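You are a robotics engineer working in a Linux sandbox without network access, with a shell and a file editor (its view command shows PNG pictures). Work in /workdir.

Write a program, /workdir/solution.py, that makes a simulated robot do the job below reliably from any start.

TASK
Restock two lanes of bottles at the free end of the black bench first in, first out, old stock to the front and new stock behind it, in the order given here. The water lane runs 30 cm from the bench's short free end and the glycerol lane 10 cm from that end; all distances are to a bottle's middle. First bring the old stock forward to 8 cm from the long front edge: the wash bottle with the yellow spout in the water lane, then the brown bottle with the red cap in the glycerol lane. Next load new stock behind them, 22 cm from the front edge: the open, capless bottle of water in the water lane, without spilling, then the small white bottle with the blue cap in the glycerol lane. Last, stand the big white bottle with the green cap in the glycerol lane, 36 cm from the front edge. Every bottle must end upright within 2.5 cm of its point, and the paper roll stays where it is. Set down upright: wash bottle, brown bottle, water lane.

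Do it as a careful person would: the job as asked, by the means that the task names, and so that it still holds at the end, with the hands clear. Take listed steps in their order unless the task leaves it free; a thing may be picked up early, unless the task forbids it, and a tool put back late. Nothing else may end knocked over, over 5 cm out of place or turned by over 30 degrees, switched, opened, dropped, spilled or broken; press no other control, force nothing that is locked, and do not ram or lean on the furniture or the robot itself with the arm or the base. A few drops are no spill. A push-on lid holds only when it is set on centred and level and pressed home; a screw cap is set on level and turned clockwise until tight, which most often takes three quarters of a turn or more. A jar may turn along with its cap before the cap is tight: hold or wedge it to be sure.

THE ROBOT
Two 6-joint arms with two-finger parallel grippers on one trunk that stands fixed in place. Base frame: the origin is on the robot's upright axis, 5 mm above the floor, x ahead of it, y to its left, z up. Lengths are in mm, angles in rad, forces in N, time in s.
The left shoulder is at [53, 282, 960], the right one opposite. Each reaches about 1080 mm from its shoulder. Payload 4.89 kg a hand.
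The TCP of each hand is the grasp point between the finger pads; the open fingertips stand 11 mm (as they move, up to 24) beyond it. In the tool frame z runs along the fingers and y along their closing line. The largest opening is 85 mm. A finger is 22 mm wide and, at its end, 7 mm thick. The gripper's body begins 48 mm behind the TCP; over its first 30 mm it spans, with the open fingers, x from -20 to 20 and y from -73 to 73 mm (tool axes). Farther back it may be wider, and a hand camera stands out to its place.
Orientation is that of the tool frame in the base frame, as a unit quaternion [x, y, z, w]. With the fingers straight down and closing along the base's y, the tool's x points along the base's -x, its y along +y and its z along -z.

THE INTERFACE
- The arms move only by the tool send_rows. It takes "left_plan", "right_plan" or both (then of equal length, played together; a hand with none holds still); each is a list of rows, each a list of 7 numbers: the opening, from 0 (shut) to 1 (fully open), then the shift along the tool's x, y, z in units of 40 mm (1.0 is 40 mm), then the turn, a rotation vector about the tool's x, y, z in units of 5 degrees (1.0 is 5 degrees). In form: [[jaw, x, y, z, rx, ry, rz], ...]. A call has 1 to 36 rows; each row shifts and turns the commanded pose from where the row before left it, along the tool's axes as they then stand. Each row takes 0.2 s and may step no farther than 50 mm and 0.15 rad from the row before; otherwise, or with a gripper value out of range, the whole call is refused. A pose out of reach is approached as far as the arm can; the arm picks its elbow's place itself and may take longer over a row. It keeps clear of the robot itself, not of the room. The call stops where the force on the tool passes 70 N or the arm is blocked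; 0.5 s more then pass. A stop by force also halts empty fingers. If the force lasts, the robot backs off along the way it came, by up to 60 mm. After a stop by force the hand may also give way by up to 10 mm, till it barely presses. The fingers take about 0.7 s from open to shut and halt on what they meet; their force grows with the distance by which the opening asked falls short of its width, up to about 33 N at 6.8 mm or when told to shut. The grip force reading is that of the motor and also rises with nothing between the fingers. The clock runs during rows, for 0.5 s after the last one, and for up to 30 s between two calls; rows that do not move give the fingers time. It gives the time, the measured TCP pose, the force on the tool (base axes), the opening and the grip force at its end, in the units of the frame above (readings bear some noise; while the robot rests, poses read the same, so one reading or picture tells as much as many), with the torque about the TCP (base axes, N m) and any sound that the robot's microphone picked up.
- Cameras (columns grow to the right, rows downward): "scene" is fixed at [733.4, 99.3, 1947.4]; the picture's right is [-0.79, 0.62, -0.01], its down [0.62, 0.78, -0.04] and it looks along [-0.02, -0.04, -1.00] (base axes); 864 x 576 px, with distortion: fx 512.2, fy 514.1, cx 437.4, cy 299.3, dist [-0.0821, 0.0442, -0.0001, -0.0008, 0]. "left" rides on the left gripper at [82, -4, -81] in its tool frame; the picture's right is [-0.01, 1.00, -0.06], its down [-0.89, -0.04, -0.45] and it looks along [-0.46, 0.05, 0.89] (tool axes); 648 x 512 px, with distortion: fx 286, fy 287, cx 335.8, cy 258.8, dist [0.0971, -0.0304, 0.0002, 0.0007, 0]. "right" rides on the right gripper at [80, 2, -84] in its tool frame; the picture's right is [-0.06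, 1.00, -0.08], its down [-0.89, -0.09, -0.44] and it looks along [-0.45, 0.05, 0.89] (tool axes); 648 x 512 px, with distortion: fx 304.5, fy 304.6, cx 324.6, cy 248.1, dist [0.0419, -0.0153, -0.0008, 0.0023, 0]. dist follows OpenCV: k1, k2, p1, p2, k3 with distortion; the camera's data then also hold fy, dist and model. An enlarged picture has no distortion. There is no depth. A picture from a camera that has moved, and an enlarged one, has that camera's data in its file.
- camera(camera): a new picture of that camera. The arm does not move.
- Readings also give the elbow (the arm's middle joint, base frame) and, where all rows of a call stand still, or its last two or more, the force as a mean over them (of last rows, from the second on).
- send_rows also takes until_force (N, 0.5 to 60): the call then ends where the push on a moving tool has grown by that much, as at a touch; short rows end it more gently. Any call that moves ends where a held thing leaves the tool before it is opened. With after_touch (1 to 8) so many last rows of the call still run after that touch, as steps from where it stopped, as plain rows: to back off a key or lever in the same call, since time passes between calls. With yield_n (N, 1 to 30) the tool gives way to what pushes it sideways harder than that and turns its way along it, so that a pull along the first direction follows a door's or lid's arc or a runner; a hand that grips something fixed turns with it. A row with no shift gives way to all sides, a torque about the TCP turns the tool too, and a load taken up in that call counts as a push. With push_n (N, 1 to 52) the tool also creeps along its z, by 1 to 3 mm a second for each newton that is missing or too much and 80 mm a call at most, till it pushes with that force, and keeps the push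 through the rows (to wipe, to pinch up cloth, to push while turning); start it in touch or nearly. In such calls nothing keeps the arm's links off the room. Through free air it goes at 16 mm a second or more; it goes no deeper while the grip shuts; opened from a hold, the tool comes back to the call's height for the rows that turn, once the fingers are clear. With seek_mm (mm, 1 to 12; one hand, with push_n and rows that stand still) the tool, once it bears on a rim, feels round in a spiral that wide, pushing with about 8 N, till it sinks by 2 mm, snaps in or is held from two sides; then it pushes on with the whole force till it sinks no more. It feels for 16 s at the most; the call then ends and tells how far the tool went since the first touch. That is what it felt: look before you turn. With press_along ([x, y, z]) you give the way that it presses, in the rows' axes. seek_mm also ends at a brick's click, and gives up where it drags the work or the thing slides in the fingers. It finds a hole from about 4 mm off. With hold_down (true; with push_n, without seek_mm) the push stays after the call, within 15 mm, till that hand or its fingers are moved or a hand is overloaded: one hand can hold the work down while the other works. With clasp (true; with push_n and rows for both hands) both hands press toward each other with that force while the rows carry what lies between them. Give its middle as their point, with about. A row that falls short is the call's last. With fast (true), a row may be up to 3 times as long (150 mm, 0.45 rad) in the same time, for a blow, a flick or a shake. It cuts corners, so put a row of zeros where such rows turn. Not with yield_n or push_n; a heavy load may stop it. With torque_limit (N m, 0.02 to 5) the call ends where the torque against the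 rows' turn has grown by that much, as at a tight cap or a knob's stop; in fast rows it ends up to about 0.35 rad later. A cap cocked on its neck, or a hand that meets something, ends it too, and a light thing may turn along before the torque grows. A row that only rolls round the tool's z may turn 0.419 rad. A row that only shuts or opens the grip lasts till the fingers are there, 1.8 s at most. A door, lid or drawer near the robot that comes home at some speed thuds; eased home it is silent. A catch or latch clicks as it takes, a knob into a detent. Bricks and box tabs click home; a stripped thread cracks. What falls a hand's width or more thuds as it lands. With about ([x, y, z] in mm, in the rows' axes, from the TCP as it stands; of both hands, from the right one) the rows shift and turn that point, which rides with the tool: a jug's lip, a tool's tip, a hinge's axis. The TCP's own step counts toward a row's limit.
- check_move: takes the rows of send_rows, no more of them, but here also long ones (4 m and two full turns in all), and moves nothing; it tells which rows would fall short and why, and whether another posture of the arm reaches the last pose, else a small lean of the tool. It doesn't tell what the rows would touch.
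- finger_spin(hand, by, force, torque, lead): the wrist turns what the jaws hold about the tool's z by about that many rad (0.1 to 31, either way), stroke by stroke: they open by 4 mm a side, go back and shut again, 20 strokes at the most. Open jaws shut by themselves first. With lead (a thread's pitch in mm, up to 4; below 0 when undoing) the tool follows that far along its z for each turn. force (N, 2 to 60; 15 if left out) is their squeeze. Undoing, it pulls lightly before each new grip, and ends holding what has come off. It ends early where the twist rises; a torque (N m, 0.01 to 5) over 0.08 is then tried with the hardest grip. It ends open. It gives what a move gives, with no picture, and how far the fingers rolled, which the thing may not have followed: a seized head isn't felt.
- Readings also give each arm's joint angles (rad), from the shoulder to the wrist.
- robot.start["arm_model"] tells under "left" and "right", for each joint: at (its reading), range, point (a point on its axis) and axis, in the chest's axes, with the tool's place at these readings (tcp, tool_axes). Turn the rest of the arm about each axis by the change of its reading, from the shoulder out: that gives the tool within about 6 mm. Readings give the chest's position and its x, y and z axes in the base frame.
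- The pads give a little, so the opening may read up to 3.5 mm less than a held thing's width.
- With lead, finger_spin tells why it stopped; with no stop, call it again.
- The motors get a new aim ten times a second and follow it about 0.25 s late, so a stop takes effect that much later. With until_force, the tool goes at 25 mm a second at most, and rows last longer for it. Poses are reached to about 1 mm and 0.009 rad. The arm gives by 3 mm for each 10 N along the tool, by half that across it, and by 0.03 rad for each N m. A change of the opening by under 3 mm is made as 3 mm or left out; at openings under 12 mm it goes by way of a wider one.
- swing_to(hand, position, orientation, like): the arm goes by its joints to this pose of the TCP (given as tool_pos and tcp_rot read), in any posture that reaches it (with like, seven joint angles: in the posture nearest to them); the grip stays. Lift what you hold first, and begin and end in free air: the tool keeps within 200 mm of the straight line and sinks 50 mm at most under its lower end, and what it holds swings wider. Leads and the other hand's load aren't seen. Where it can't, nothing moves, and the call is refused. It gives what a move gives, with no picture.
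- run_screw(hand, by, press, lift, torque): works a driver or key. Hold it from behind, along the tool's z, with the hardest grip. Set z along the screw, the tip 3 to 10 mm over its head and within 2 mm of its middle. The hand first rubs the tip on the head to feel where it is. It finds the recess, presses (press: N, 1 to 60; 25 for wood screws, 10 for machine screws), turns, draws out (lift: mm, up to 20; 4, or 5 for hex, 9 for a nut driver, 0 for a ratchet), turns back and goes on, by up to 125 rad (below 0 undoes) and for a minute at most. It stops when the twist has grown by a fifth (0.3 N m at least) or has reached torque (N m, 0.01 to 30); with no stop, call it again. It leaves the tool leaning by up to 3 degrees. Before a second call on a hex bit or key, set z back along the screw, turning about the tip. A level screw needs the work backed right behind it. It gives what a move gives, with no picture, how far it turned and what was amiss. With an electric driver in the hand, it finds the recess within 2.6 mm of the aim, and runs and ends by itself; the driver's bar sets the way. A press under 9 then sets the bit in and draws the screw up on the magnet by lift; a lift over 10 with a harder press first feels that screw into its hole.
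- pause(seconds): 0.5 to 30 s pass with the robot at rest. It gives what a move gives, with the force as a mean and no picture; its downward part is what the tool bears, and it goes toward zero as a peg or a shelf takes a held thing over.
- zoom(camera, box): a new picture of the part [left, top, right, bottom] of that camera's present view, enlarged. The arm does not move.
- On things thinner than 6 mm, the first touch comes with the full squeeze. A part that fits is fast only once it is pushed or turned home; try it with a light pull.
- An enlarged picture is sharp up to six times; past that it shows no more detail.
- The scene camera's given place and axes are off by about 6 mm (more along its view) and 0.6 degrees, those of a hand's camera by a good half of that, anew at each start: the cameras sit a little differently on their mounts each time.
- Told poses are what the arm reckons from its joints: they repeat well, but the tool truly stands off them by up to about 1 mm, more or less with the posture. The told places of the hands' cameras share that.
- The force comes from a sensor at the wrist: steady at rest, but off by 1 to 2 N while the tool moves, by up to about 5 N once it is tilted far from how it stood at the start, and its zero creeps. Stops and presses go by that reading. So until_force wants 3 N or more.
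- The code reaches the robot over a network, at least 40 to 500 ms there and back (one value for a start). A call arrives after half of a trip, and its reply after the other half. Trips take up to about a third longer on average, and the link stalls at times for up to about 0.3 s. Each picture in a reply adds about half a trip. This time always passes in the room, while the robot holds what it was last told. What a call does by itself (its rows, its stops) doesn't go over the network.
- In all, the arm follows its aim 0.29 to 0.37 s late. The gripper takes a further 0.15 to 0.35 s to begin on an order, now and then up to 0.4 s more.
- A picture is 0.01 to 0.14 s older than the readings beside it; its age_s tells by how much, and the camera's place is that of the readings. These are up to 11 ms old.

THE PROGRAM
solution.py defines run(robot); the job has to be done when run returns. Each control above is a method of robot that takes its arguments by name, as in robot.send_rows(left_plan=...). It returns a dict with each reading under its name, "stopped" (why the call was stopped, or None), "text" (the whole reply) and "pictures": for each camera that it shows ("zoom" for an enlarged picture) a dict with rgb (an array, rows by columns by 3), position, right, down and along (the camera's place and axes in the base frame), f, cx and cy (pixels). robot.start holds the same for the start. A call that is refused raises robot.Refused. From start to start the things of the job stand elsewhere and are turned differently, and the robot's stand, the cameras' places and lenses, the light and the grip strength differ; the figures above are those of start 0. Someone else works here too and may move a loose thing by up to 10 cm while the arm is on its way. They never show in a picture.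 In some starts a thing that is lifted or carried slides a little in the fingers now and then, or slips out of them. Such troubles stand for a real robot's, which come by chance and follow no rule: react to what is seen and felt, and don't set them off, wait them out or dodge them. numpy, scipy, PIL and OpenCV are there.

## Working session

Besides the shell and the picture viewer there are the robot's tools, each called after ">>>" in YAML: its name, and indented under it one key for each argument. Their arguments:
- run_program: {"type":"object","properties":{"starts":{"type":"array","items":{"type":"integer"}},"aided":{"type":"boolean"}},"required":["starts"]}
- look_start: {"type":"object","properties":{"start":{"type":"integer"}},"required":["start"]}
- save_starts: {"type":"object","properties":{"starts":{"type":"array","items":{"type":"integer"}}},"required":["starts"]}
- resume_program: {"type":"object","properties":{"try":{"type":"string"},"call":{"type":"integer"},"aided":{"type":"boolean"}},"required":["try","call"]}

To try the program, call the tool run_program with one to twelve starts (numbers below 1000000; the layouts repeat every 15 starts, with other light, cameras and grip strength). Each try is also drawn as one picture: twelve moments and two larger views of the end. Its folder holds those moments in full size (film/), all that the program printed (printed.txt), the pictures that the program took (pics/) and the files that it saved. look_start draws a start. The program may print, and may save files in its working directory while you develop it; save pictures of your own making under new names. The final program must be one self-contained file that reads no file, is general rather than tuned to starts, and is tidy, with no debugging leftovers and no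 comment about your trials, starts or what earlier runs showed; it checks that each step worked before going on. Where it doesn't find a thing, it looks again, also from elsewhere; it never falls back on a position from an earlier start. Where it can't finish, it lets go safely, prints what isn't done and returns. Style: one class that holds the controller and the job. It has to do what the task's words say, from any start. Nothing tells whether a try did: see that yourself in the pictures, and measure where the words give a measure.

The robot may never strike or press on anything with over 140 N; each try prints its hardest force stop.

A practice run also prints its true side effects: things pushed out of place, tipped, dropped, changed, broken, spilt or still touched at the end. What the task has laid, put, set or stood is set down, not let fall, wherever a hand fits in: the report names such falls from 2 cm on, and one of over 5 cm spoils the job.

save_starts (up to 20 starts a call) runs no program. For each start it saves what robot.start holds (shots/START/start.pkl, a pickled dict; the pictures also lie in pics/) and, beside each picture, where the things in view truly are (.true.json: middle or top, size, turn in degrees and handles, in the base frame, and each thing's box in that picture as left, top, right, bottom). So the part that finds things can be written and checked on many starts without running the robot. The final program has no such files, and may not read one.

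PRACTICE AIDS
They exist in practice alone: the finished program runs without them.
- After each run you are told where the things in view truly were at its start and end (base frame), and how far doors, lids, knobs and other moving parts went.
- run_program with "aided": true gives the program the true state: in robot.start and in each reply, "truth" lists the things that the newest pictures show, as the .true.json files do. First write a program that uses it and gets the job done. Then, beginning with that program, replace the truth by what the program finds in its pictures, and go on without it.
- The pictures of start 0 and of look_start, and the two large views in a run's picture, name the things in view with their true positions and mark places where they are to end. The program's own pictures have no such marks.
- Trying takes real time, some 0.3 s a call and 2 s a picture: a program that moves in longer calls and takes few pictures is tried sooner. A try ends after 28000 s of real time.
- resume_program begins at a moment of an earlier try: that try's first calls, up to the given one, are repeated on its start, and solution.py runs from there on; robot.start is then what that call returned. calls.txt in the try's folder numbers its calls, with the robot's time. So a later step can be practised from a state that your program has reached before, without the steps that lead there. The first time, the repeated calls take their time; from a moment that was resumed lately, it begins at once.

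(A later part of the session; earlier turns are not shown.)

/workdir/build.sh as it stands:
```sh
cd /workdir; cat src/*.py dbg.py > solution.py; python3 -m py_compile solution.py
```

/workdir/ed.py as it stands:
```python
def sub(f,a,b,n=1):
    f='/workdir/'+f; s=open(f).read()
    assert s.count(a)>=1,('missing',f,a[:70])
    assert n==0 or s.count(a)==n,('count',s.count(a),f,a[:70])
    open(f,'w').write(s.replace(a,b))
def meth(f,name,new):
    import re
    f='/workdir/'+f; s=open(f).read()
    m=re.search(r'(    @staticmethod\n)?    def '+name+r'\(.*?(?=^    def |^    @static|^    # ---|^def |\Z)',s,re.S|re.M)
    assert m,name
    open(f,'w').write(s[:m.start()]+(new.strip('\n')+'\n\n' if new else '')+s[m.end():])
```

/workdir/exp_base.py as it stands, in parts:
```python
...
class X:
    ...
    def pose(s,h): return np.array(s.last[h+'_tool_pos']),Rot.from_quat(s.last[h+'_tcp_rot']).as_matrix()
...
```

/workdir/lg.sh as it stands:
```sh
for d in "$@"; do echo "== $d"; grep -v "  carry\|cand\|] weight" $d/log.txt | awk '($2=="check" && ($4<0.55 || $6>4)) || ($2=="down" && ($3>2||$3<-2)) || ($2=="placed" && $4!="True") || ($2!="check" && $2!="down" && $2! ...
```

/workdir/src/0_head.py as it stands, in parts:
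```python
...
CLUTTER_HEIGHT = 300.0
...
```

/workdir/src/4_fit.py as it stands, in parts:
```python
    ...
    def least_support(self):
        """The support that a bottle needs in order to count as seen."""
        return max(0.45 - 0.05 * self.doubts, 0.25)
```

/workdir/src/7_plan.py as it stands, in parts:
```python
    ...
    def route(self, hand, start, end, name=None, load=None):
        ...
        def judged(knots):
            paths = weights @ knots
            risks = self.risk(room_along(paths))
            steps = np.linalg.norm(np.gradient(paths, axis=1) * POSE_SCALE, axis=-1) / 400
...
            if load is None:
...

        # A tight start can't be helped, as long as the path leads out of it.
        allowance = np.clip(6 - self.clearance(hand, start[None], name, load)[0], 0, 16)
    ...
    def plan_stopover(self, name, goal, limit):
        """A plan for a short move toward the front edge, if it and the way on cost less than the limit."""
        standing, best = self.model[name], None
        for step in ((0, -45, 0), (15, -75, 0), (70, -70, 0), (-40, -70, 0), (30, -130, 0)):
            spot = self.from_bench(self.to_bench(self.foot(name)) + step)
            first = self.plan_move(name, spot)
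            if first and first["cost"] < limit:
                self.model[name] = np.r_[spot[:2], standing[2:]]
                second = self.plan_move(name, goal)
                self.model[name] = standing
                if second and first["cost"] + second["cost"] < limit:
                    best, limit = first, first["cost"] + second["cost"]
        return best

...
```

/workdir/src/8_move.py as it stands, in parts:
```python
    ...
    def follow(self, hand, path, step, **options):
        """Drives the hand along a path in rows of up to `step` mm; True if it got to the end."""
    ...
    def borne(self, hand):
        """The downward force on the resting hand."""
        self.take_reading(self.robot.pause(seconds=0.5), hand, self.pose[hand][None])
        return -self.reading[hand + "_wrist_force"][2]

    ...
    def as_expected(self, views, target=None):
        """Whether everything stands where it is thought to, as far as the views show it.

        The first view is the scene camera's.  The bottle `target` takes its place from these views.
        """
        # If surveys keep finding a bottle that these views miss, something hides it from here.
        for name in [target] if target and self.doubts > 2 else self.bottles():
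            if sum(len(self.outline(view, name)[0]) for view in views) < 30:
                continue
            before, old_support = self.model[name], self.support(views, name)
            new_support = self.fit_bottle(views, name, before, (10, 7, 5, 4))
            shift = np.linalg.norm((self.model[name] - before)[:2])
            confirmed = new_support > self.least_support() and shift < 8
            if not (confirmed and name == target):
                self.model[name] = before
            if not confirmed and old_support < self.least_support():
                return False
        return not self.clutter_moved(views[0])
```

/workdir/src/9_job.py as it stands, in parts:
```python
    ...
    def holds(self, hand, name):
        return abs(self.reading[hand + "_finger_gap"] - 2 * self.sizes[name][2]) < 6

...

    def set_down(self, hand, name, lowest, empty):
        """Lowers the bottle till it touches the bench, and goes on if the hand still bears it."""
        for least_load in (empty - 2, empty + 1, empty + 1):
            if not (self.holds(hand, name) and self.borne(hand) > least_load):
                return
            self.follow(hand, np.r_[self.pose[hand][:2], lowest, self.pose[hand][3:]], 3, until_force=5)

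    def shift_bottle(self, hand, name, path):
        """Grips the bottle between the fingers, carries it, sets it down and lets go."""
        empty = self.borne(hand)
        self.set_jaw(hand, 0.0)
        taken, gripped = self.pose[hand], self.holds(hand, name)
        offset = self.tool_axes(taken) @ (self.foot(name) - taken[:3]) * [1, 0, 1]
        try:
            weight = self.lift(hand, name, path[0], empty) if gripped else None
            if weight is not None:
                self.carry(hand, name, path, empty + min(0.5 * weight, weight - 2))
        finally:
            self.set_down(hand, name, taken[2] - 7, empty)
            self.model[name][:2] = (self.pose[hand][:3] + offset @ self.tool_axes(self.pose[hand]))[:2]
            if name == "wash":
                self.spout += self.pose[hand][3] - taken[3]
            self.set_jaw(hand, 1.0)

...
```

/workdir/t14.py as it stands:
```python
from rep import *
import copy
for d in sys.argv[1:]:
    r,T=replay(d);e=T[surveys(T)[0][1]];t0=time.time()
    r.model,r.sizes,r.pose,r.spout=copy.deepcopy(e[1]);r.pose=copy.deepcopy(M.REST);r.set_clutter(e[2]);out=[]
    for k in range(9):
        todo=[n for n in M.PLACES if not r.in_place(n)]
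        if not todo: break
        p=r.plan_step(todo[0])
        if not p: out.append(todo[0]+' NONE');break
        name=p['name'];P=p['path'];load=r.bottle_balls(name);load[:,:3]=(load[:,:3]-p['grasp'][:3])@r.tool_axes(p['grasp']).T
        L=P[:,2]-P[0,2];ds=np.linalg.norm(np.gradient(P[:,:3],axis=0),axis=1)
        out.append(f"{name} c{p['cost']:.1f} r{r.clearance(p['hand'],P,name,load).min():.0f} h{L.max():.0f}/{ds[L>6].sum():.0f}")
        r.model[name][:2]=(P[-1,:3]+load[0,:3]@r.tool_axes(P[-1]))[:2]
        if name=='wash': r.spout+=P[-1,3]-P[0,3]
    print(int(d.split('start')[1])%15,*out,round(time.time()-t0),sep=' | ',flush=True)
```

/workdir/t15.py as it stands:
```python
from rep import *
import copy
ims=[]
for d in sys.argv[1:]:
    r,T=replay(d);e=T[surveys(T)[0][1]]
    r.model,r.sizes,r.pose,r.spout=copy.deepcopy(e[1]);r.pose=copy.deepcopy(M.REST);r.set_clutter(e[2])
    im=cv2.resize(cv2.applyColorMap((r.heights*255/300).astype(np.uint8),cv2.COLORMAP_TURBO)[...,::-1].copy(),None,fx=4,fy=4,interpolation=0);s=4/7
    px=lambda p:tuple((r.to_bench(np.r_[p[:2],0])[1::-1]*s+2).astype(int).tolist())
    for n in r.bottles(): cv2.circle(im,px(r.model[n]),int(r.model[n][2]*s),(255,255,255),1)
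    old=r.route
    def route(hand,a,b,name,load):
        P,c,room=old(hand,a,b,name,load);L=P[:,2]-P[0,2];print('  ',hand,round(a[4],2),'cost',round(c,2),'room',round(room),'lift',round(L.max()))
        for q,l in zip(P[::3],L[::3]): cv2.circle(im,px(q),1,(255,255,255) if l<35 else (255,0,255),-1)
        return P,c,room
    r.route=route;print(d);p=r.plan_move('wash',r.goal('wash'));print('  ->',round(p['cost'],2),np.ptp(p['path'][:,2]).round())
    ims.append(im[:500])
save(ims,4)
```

```bash
cd /workdir && cat > /tmp/e.py <<'EOF'
import sys; sys.path.insert(0,'/workdir')
from ed import *
sub('src/7_plan.py','''            if load is None:
                height = np.maximum(self.model["bench"][2] + CLUTTER_HEIGHT + 30 - paths[..., 2], 0) / 300
            else:
                lift = np.maximum(paths[..., 2] - start[2], 0)
                height = np.interp(lift, (0, 30, 45, 300), (0, 0.5, 1.4, 1.7))
            return risks.max(1) + 2 * risks.mean(1) + (steps * (height + 2 * steps)).sum(1)
''','''            costs = risks.max(1) + 2 * risks.mean(1) + 2 * (steps ** 2).sum(1)
            if load is None:
                depth = np.maximum(self.model["bench"][2] + CLUTTER_HEIGHT + 30 - paths[..., 2], 0) / 300
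                return costs + (steps * depth).sum(1)
            fall = np.interp(paths[..., 2] - start[2], (0, 30, 45, 300), (0, 0.3, 1.3, 1.6))
            return costs + (steps * fall).sum(1) + 0.7 * fall.max(1)
''')
sub('src/7_plan.py','((0, -70, 0), (40, -70, 0), (-40, -70, 0), (30, -130, 0), (-30, -130, 0))','((0, -45, 0), (15, -75, 0), (70, -70, 0), (-40, -70, 0), (30, -130, 0))')
EOF
python3 /tmp/e.py; sh build.sh; python3 t14.py runs/019_start324 runs/019_start309 runs/018_start204 runs/014_start83 runs/019_start303 > /tmp/a.txt & python3 t14.py runs/014_start84 runs/017_start52509 runs/017_start42003 runs/014_start78 runs/017_start73505 runs/018_start213 runs/010_start69; wait; cat /tmp/a.txt
```

```text
9 | wash c1.6 r5 h0/0 | wash c0.7 r15 h8/94 | brown c0.2 r41 h0/0 | water c0.0 r58 h0/0 | small c0.1 r43 h0/0 | big c0.1 r45 h0/0 | 110
9 | wash c1.6 r2 h0/0 | wash c0.3 r24 h0/0 | brown c0.2 r42 h0/0 | water c0.0 r58 h0/0 | small c0.1 r43 h0/0 | big c0.1 r46 h0/0 | 72
3 | wash c1.2 r7 h28/173 | brown c0.1 r56 h0/0 | water c0.0 r58 h0/0 | small c0.0 r44 h0/0 | big c0.0 r51 h0/0 | 20
3 | wash c1.1 r7 h2/0 | brown c0.1 r57 h0/0 | water c0.0 r58 h0/0 | small c0.0 r44 h0/0 | big c0.0 r48 h0/0 | 15
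5 | wash c0.6 r8 h0/0 | brown c0.0 r68 h0/0 | water c0.1 r43 h0/0 | small c0.0 r43 h0/0 | big c0.1 r51 h0/0 | 13
3 | wash c1.1 r7 h6/39 | brown c0.1 r58 h0/0 | water c0.0 r58 h0/0 | small c0.0 r44 h0/0 | big c0.0 r51 h0/0 | 18
9 | wash c1.5 r5 h0/0 | wash c0.4 r17 h0/0 | brown c0.2 r41 h0/0 | water c0.0 r58 h0/0 | small c0.1 r43 h0/0 | big c0.1 r45 h0/0 | 45
9 | wash c0.9 r13 h0/0 | wash c0.3 r24 h0/0 | brown c0.2 r42 h0/0 | water c0.0 r57 h0/0 | small c0.1 r43 h0/0 | big c0.1 r51 h0/0 | 41
9 | wash c1.3 r7 h0/0 | wash c0.7 r17 h8/92 | brown c0.2 r41 h0/0 | water c0.0 r56 h0/0 | small c0.1 r42 h0/0 | big c0.1 r47 h0/0 | 110
8 | wash c0.2 r23 h0/0 | brown c0.0 r107 h0/0 | water c0.1 r25 h0/0 | small c0.1 r33 h0/0 | big c0.1 r32 h0/0 | 7
3 | wash c1.3 r5 h11/103 | brown c0.1 r58 h0/0 | water c0.0 r59 h0/0 | small c0.0 r44 h0/0 | big c0.0 r51 h0/0 | 23Traceback (most recent call last):
  File "/workdir/t14.py", line 9, in <module>
    p=r.plan_step(todo[0])
  File "sol", line 816, in plan_step
  File "sol", line 766, in plan_move
  File "sol", line 752, in choose_grip
  File "sol", line 636, in bottle_balls
KeyError: 'oval'
```

```bash
cd /workdir && cat > /tmp/e.py <<'EOF'
import sys; sys.path.insert(0,'/workdir')
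from ed import *
meth('src/9_job.py','set_down','''
    def set_down(self, hand, name, level, empty):
        """Lowers the bottle till it touches the bench, twice if that is above the level it was taken at."""
        for _ in range(2):
            if self.pose[hand][2] > level + 1.5 and self.borne(hand) > empty - 2 and self.holds(hand, name):
                self.follow(hand, np.r_[self.pose[hand][:2], level - 7, self.pose[hand][3:]], 3, until_force=5)
''')
sub('src/9_job.py','taken[2] - 7, empty','taken[2], empty')
EOF
python3 /tmp/e.py; sh build.sh; cat > lg2.sh <<'EOF'
sh lg.sh "$@" | grep -v "ABORT\|survey" | sed 's/stopped in row.*by as mu[ch]*//; s/\[[-0-9. ]*\] \[/[/2' | uniq -f1; for d in "$@"; do grep -H PLAN $d/log.txt; done | awk '$NF>12 || $(NF-1)<12 {print $1,$3,"room",$(NF-1),"lift",$NF}'
EOF
```

```text
(no output)
```

>>> run_program:
  starts: [318,324,52509,339,354,333,338,2007]

```text
start 318: the program ran to its end; ended at 658 s after 320 calls; force stops 0; side effects: none; picture: runs/021_start318/film.png
truly, at the start (base frame, mm): wash bottle middle [989.0, -7.0, 984.0], turned -151.0 degrees; wash worktop top [1105.0, 151.0, 875.0], turned -136.0 degrees; glycerol bottle middle [713.0, -344.0, 970.0], turned 175.0 degrees; water bottle middle [856.0, 34.0, 965.0], turned 17.0 degrees; glycerol bottle middle [792.0, -218.0, 950.0], turned 141.0 degrees; glycerol bottle middle [918.0, -150.0, 995.0], turned -17.0 degrees
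truly, at the end (base frame, mm): wash bottle middle [620.0, 59.0, 984.0], turned -142.0 degrees; glycerol bottle middle [469.0, -86.0, 970.0], turned 173.0 degrees; water bottle middle [710.0, -49.0, 965.0], turned 16.0 degrees; glycerol bottle middle [566.0, -187.0, 950.0], turned 154.0 degrees; glycerol bottle middle [662.0, -288.0, 995.0], turned -18.0 degrees
All five bottles stand in their places.
goals [613  52] [469 -86] [710 -49] [ 565 -187] [ 662 -288] 324 MB surveys 1 grips 6

start 324: the program ran to its end; ended at 589 s after 333 calls; force stops 0; side effects: none; picture: runs/021_start324/film.png
truly, at the start (base frame, mm): wash bottle middle [1049.0, -33.0, 987.0], turned -124.0 degrees; wash worktop top [1086.0, 209.0, 881.0], turned -132.0 degrees; glycerol bottle middle [814.0, -449.0, 976.0], turned -118.0 degrees; water bottle middle [815.0, 65.0, 971.0], turned -69.0 degrees; glycerol bottle middle [854.0, -290.0, 956.0], turned 65.0 degrees; glycerol bottle middle [991.0, -203.0, 1001.0], turned 143.0 degrees
truly, at the end (base frame, mm): wash bottle middle [606.0, 77.0, 987.0], turned -129.0 degrees; wash worktop top [1086.0, 209.0, 881.0], turned -132.0 degrees; glycerol bottle middle [469.0, -78.0, 976.0], turned -79.0 degrees; water bottle middle [707.0, -21.0, 971.0], turned -71.0 degrees; glycerol bottle middle [574.0, -172.0, 956.0], turned 89.0 degrees; glycerol bottle middle [678.0, -265.0, 1001.0], turned 144.0 degrees
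All five bottles stand in their places.
goals [602  72] [468 -77] [706 -21] [ 573 -170] [ 677 -264] 334 MB surveys 1 grips 6

start 52509: the program ran to its end; ended at 650 s after 341 calls; force stops 0; side effects: none; picture: runs/021_start52509/film.png
truly, at the start (base frame, mm): wash bottle middle [1049.0, -33.0, 987.0], turned -124.0 degrees; wash worktop top [1086.0, 209.0, 881.0], turned -132.0 degrees; glycerol bottle middle [814.0, -448.0, 976.0], turned -118.0 degrees; water bottle middle [815.0, 65.0, 971.0], turned -69.0 degrees; glycerol bottle middle [854.0, -290.0, 956.0], turned 65.0 degrees; glycerol bottle middle [991.0, -203.0, 1001.0], turned 143.0 degrees
truly, at the end (base frame, mm): wash bottle middle [612.0, 78.0, 987.0], turned -120.0 degrees; wash worktop top [1086.0, 209.0, 881.0], turned -132.0 degrees; glycerol bottle middle [471.0, -77.0, 976.0], turned -80.0 degrees; water bottle middle [708.0, -21.0, 971.0], turned -67.0 degrees; glycerol bottle middle [575.0, -171.0, 956.0], turned 89.0 degrees; glycerol bottle middle [680.0, -264.0, 1001.0], turned 144.0 degrees
All five bottles stand in their places.
goals [605  72] [471 -77] [709 -22] [ 576 -171] [ 680 -264] 316 MB surveys 1 grips 6

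start 339: the program ran to its end; ended at 647 s after 361 calls; force stops 0; side effects: none; picture: runs/021_start339/film.png
truly, at the start (base frame, mm): wash bottle middle [1049.0, -33.0, 987.0], turned -124.0 degrees; wash worktop top [1086.0, 209.0, 881.0], turned -132.0 degrees; glycerol bottle middle [814.0, -449.0, 976.0], turned -118.0 degrees; water bottle middle [815.0, 65.0, 971.0], turned -69.0 degrees; glycerol bottle middle [854.0, -290.0, 956.0], turned 65.0 degrees; glycerol bottle middle [991.0, -203.0, 1001.0], turned 143.0 degrees; measuring flask middle [862.0, -95.0, 986.0], turned 89.0 degrees
truly, at the end (base frame, mm): wash bottle middle [608.0, 79.0, 987.0], turned -117.0 degrees; wash worktop top [1086.0, 209.0, 881.0], turned -132.0 degrees; glycerol bottle middle [471.0, -79.0, 976.0], turned -80.0 degrees; water bottle middle [709.0, -22.0, 971.0], turned -71.0 degrees; glycerol bottle middle [575.0, -171.0, 956.0], turned 90.0 degrees; glycerol bottle middle [680.0, -263.0, 1001.0], turned 139.0 degrees
All five bottles stand in their places.
goals [606  72] [472 -77] [710 -21] [ 577 -170] [ 681 -263] 325 MB surveys 1 grips 7

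start 354: the program ran to its end; ended at 711 s after 370 calls; force stops 0; side effects: none; picture: runs/021_start354/film.png
truly, at the start (base frame, mm): wash bottle middle [1049.0, -33.0, 987.0], turned -124.0 degrees; wash worktop top [1086.0, 209.0, 881.0], turned -132.0 degrees; glycerol bottle middle [814.0, -448.0, 976.0], turned -118.0 degrees; water bottle middle [815.0, 65.0, 971.0], turned -69.0 degrees; glycerol bottle middle [854.0, -290.0, 956.0], turned 65.0 degrees; glycerol bottle middle [991.0, -203.0, 1001.0], turned 143.0 degrees
truly, at the end (base frame, mm): wash bottle middle [609.0, 79.0, 987.0], turned -120.0 degrees; wash worktop top [1086.0, 209.0, 881.0], turned -132.0 degrees; glycerol bottle middle [469.0, -75.0, 976.0], turned -79.0 degrees; water bottle middle [708.0, -19.0, 971.0], turned -74.0 degrees; glycerol bottle middle [575.0, -170.0, 956.0], turned 89.0 degrees; glycerol bottle middle [678.0, -263.0, 1001.0], turned 144.0 degrees
All five bottles stand in their places.
goals [604  73] [471 -76] [709 -20] [ 575 -169] [ 680 -263] 344 MB surveys 1 grips 7

start 333: the program ran to its end; ended at 611 s after 351 calls; force stops 0; side effects: none; picture: runs/021_start333/film.png
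truly, at the start (base frame, mm): wash bottle middle [989.0, -7.0, 984.0], turned -151.0 degrees; wash worktop top [1105.0, 151.0, 875.0], turned -136.0 degrees; glycerol bottle middle [713.0, -344.0, 970.0], turned 175.0 degrees; water bottle middle [856.0, 34.0, 965.0], turned 17.0 degrees; glycerol bottle middle [792.0, -218.0, 950.0], turned 141.0 degrees; glycerol bottle middle [918.0, -150.0, 995.0], turned -17.0 degrees; specimen jar middle [779.0, 196.0, 942.0], turned -46.0 degrees
truly, at the end (base frame, mm): wash bottle middle [622.0, 56.0, 984.0], turned -161.0 degrees; wash worktop top [1105.0, 151.0, 875.0], turned -136.0 degrees; glycerol bottle middle [467.0, -85.0, 970.0], turned 174.0 degrees; water bottle middle [711.0, -48.0, 965.0], turned 20.0 degrees; glycerol bottle middle [565.0, -187.0, 950.0], turned 151.0 degrees; glycerol bottle middle [662.0, -288.0, 995.0], turned -30.0 degrees
All five bottles stand in their places.
goals [612  53] [468 -86] [709 -48] [ 565 -187] [ 662 -288] 326 MB surveys 1 grips 7

start 338: the program ran to its end; ended at 508 s after 281 calls; force stops 0; side effects: none; picture: runs/021_start338/film.png
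truly, at the start (base frame, mm): wash bottle middle [820.0, 231.0, 990.0], turned -142.0 degrees; glycerol bottle middle [668.0, -216.0, 981.0], turned 16.0 degrees; water bottle middle [707.0, 257.0, 976.0], turned -48.0 degrees; glycerol bottle middle [738.0, -37.0, 961.0], turned -82.0 degrees; glycerol bottle middle [841.0, 65.0, 1006.0], turned 155.0 degrees
truly, at the end (base frame, mm): wash bottle middle [571.0, 140.0, 990.0], turned -165.0 degrees; glycerol bottle middle [438.0, -16.0, 981.0], turned 12.0 degrees; water bottle middle [676.0, 51.0, 976.0], turned -45.0 degrees; glycerol bottle middle [550.0, -103.0, 961.0], turned -75.0 degrees; glycerol bottle middle [660.0, -192.0, 1006.0], turned 148.0 degrees
All five bottles stand in their places.
goals [564 139] [441 -19] [674  53] [ 551 -105] [ 661 -191] 327 MB surveys 1 grips 5

start 2007: the program ran to its end; ended at 799 s after 445 calls; force stops 0; side effects: none; picture: runs/021_start2007/film.png
truly, at the start (base frame, mm): wash bottle middle [889.0, 94.0, 993.0], turned -138.0 degrees; wash worktop top [1081.0, 143.0, 883.0], turned -136.0 degrees; glycerol bottle middle [692.0, -307.0, 978.0], turned 53.0 degrees; water bottle middle [728.0, 206.0, 973.0], turned 79.0 degrees; glycerol bottle middle [758.0, -153.0, 958.0], turned 179.0 degrees; glycerol bottle middle [944.0, -41.0, 1003.0], turned -55.0 degrees
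truly, at the end (base frame, mm): wash bottle middle [595.0, 46.0, 993.0], turned -148.0 degrees; glycerol bottle middle [445.0, -94.0, 978.0], turned 50.0 degrees; water bottle middle [688.0, -57.0, 973.0], turned 78.0 degrees; glycerol bottle middle [544.0, -196.0, 958.0], turned -165.0 degrees; glycerol bottle middle [637.0, -299.0, 1003.0], turned -56.0 degrees
All five bottles stand in their places.
goals [589  44] [445 -95] [686 -57] [ 542 -196] [ 639 -297] 323 MB surveys 1 grips 10
```

```bash
cd /workdir && sh lg2.sh runs/021_*
```

```text
== runs/021_start2007
[242] STOP left  [ 28.73 -23.6    5.03   0.01  -0.01   0.02] [-0.8, 1.4, 3.5] 36.8
[324] STOP left  [ 21.59 -17.93   0.63   0.     0.     0.01] [-1.7, -0.1, -14.5] 35.2
[327] down 4.7
[330] down 4.6
[590] STOP right  [ 9.09  9.09 -4.3  -0.01  0.01  0.01] [0.3, -1.3, -24.8] 35.2
[593] down 4.5
[658] STOP right  [ 4.72  3.52 -0.38  0.   -0.    0.  ] [-1.0, -1.4, -25.7] 35.2
[662] down 3.5
[664] down 3.6
[718] STOP right  [14.75 13.59  3.82  0.   -0.01 -0.01] [0.2, -1.3, 2.0] 36.5
== runs/021_start318
[353] STOP left  [ 3.21 -3.5   2.12 -0.01  0.01 -0.  ] [-2.0, 0.1, 3.8] 35.1
[356] down 12.0
[360] down 11.9
== runs/021_start324
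[454]    check big 0.48 0.78 1.8 [19, 0, 34]
[459]    check big 0.41 0.72 1.9 [19, 0, 29]
[464]    check big 0.53 0.73 1.5 [19, 0, 22]
== runs/021_start333
[112] ROOM wash big
[519] STOP right  [17.9   0.35  2.81  0.03 -0.01  0.01] [-0.7, 1.3, 0.2] 37.2
== runs/021_start338
== runs/021_start339
[326]    check brown 0.62 0.58 7.3 [17, 0, 30]
[332]    check brown 0.36 0.6 6.1 [10, 0, 35]
[576] STOP right  [12.81  0.17  0.55 -0.02 -0.    0.  ] [1.1, 0.2, -19.9] 35.2
[579] down 3.7
[582] down 3.6
== runs/021_start354
[483] STOP right  [26.5  20.71 -0.34  0.01  0.    0.01] [1.2, -0.3, -6.4] 46.4
[486] down 9.8
[488] down 10.1
== runs/021_start52509
runs/021_start318/log.txt:[132] wash room 1 lift 5.0
runs/021_start324/log.txt:[110] wash room 13 lift 76.0
runs/021_start333/log.txt:[188] wash room 8 lift 0.0
runs/021_start339/log.txt:[198] wash room 9 lift 0.0
runs/021_start354/log.txt:[120] wash room 6 lift 0.0
runs/021_start52509/log.txt:[120] wash room 6 lift 0.0
```

```bash
cd /workdir && cat > /tmp/e.py <<'EOF'
import sys; sys.path.insert(0,'/workdir')
from ed import *
sub('src/8_move.py','''            shift = np.linalg.norm((self.model[name] - before)[:2])
            confirmed = new_support > self.least_support() and shift < 8
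            if not (confirmed and name == target):
                self.model[name] = before
            if not confirmed and old_support < self.least_support():
                return False
''','''            if np.linalg.norm((self.model[name] - before)[:2]) > 8:
                new_support = 0.0
            if name != target or new_support < old_support + 0.1:
                self.model[name] = before
            if max(old_support, new_support) < self.least_support():
                return False
''')
sub('src/8_move.py','''The bottle `target` takes its place from these views.''','''The place of the bottle `target` may be corrected a little.''')
EOF
python3 /tmp/e.py; sh build.sh; python3 t15.py runs/021_start333 runs/021_start318 runs/019_start303 runs/021_start324
```

```text
runs/021_start333Traceback (most recent call last):
  File "/workdir/t15.py", line 15, in <module>
    r.route=route;print(d);p=r.plan_move('wash',r.goal('wash'));print('  ->',round(p['cost'],2),np.ptp(p['path'][:,2]).round())
                                                                                   ~^^^^^^^^
TypeError: 'NoneType' object is not subscriptable
```

View /tmp/m.png

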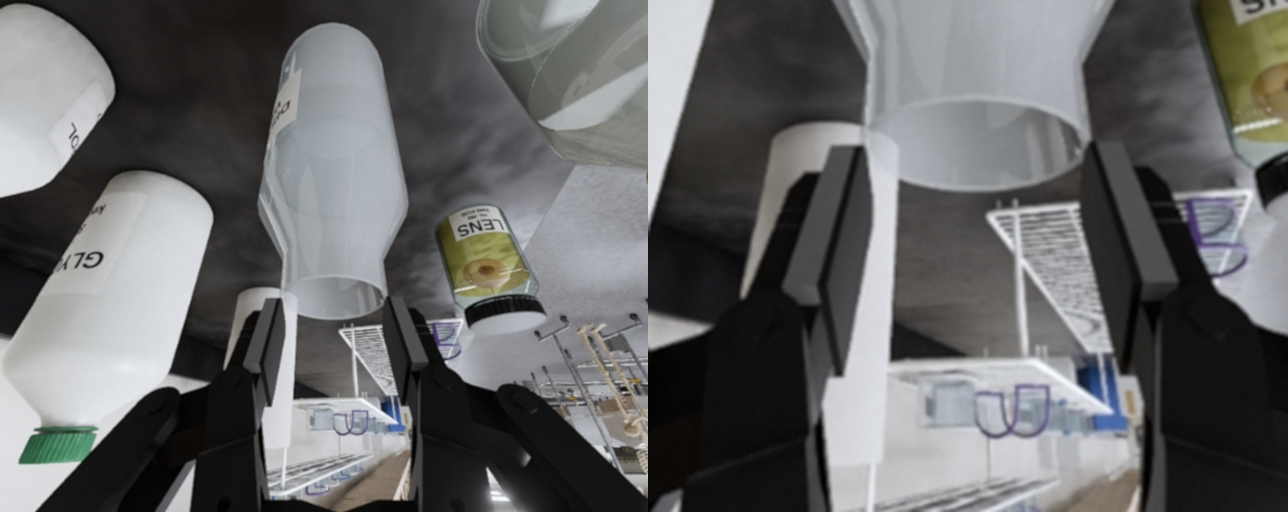

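```bash
cd /workdir && ls -la src && wc -l src/*.py && cat build.sh && cat src/0_head.py
```

```text
total 92
drwxr-xr-x 2 agent agent  4096 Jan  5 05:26 .
drwxr-xr-x 9 agent agent  4096 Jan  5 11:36 ..
-rw-r--r-- 1 agent agent  4056 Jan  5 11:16 0_head.py
-rw-r--r-- 1 agent agent   880 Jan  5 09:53 1_init.py
-rw-r--r-- 1 agent agent  4789 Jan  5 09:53 2_geom.py
-rw-r--r-- 1 agent agent  5091 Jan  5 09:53 3_views.py
-rw-r--r-- 1 agent agent  9010 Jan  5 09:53 4_fit.py
-rw-r--r-- 1 agent agent  6605 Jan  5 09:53 5_find.py
-rw-r--r-- 1 agent agent  5016 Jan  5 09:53 6_map.py
-rw-r--r-- 1 agent agent 11565 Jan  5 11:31 7_plan.py
-rw-r--r-- 1 agent agent  9300 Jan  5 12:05 8_move.py
-rw-r--r-- 1 agent agent  7016 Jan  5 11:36 9_job.py
   78 src/0_head.py
   17 src/1_init.py
   90 src/2_geom.py
   92 src/3_views.py
  151 src/4_fit.py
  112 src/5_find.py
   82 src/6_map.py
  197 src/7_plan.py
  175 src/8_move.py
  133 src/9_job.py
 1127 total
cd /workdir; cat src/*.py dbg.py > solution.py; python3 -m py_compile solution.py
"""Restock two lanes of bottles at the free end of the bench, first in, first out.

Lengths are in mm, angles in rad, forces in N.  Bench coordinates are (u, v, h): the distance
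from the short free end, the distance from the long front edge and the height over the top.
A hand's pose is (x, y, z, yaw, pitch, roll) in the base frame; pitch is the fingers' dip below
the horizontal, and at roll 0 the hand camera is underneath, at +-pi on top.
"""
from contextlib import suppress

import cv2
import numpy as np
from scipy import ndimage
from scipy.interpolate import BSpline
from scipy.spatial.distance import cdist
from scipy.spatial.transform import Rotation

# The steps in their order: which bottle, and its place (u, v).
PLACES = {"wash": (300, 80), "brown": (100, 80), "water": (300, 220),
          "small": (100, 220), "big": (100, 360)}

# How each bottle is recognised.  hue: the cap's range in degrees.  size: a first guess of body
# radius, height to the cap's top, cap radius, cap height and the shoulder's height under the cap;
# the cameras then measure them.
KINDS = {
    "wash": {"label": "wash bottle", "hue": (28, 68), "size": (37, 162, 21, 20, 38)},
    "brown": {"label": "brown bottle", "hue": (-25, 14), "size": (38, 190, 18, 21, 40)},
    "small": {"label": "small white bottle", "hue": (195, 240), "size": (32, 150, 18, 21, 40)},
    "big": {"label": "big white bottle", "hue": (100, 170), "size": (52, 240, 18, 21, 42)},
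    "water": {"label": "open water bottle", "hue": None, "size": (40, 180, 24, 20, 35)},
}
SIZE_SPREAD = np.array([0.05, 0.05, 0.05, 0.06, 0.15])

# Furniture as boxes in bench coordinates: (lower corner, upper corner).
BENCH = ((0, 0, -900), (1450, 690, 0))
FIXTURES = [((-3000, 670, -900), (3000, 2000, 3000)),   # wall with the bench's upstand
            ((285, 395, 555), (3000, 900, 3000)),       # low wall cabinet
            ((-3000, 395, 735), (300, 900, 3000)),      # high wall cabinet
            ((-430, 475, 245), (-80, 900, 760)),        # towel dispenser
            ((-390, 500, 175), (-120, 900, 300))]       # the towel that hangs from it

# The robot.  Arms: upper arm, forearm, sideways step, wrist link and wrist-to-TCP lengths.
SIDES = {"left": 1, "right": -1}
OTHER = {"left": "right", "right": "left"}
CAMERAS = ("scene", "left", "right")
ARM_BASE = np.array([60.0, 420.0, 960.0])
UPPER_ARM, FOREARM, WRIST_STEP, WRIST_LINK, TOOL_LENGTH = 425.0, 392.0, 134.0, 100.0, 242.0
TRUNK = [((-130, -560, 700), (175, 560, 805)), ((-140, -60, 700), (10, 60, 1900))]
# Balls (x, y, z, radius) in the tool frame that enclose wrist, gripper, cameras and fingers.
HAND_BALLS = np.array([
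    (0, 0, -258, 46), (0, 0, -215, 44), (0, 0, -175, 44), (0, 0, -135, 43), (0, 0, -97, 42),
    (-48, 0, -85, 32), (55, 0, -100, 15), (88, 0, -93, 24), (0, 20, -68, 27), (0, -20, -68, 27),
    (0, 52, -62, 26), (0, -52, -62, 26), (0, 50, -32, 19), (0, -50, -32, 19),
    (0, 49, 0, 14), (0, -49, 0, 14)], float)
# Boxes in the tool frame for one half of the open gripper, which its own camera can't see past.
GRIPPER_BOXES = [((-12, 40, -30), (12, 58, 13)), ((-21, 34, -50), (16, 66, -26)),
                 ((-21, 24, -80), (16, 78, -40)), ((-66, 0, -110), (-30, 26, -46))]

# The map of the other things on the bench: its cell, its extent in cells, and the height that
# is taken as filled wherever the cameras haven't seen through.
CELL = 7.0
MAP_SHAPE = (143, 96)
MAP_RIM = 16
CLUTTER_HEIGHT = 300.0

# Handling.  The fingertips' lowest corner (tool frame) goes GRIP_DEPTH below a bottle's top.
# The bottle travels just clear of the bench: if it slides down, it lands while still in the fingers.
FINGER_CORNER = np.array([11.0, 0.0, 22.0])
GRIP_DEPTH = 21.0
LIFT = np.array([0, 0, 10.0, 0, 0, 0])
REST = {"left": np.array([380, 450, 1260, 0, np.pi / 2, 0]), "right": np.array([380, -400, 1260, 0, np.pi / 2, 0])}
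POSE_SCALE = np.array([1, 1, 1, 150, 150, 60])

UP = np.array([0.0, 0.0, 1.0])


class Restocker:
    """Looks at the bench, plans each bottle's way round the other things and moves it."""
```

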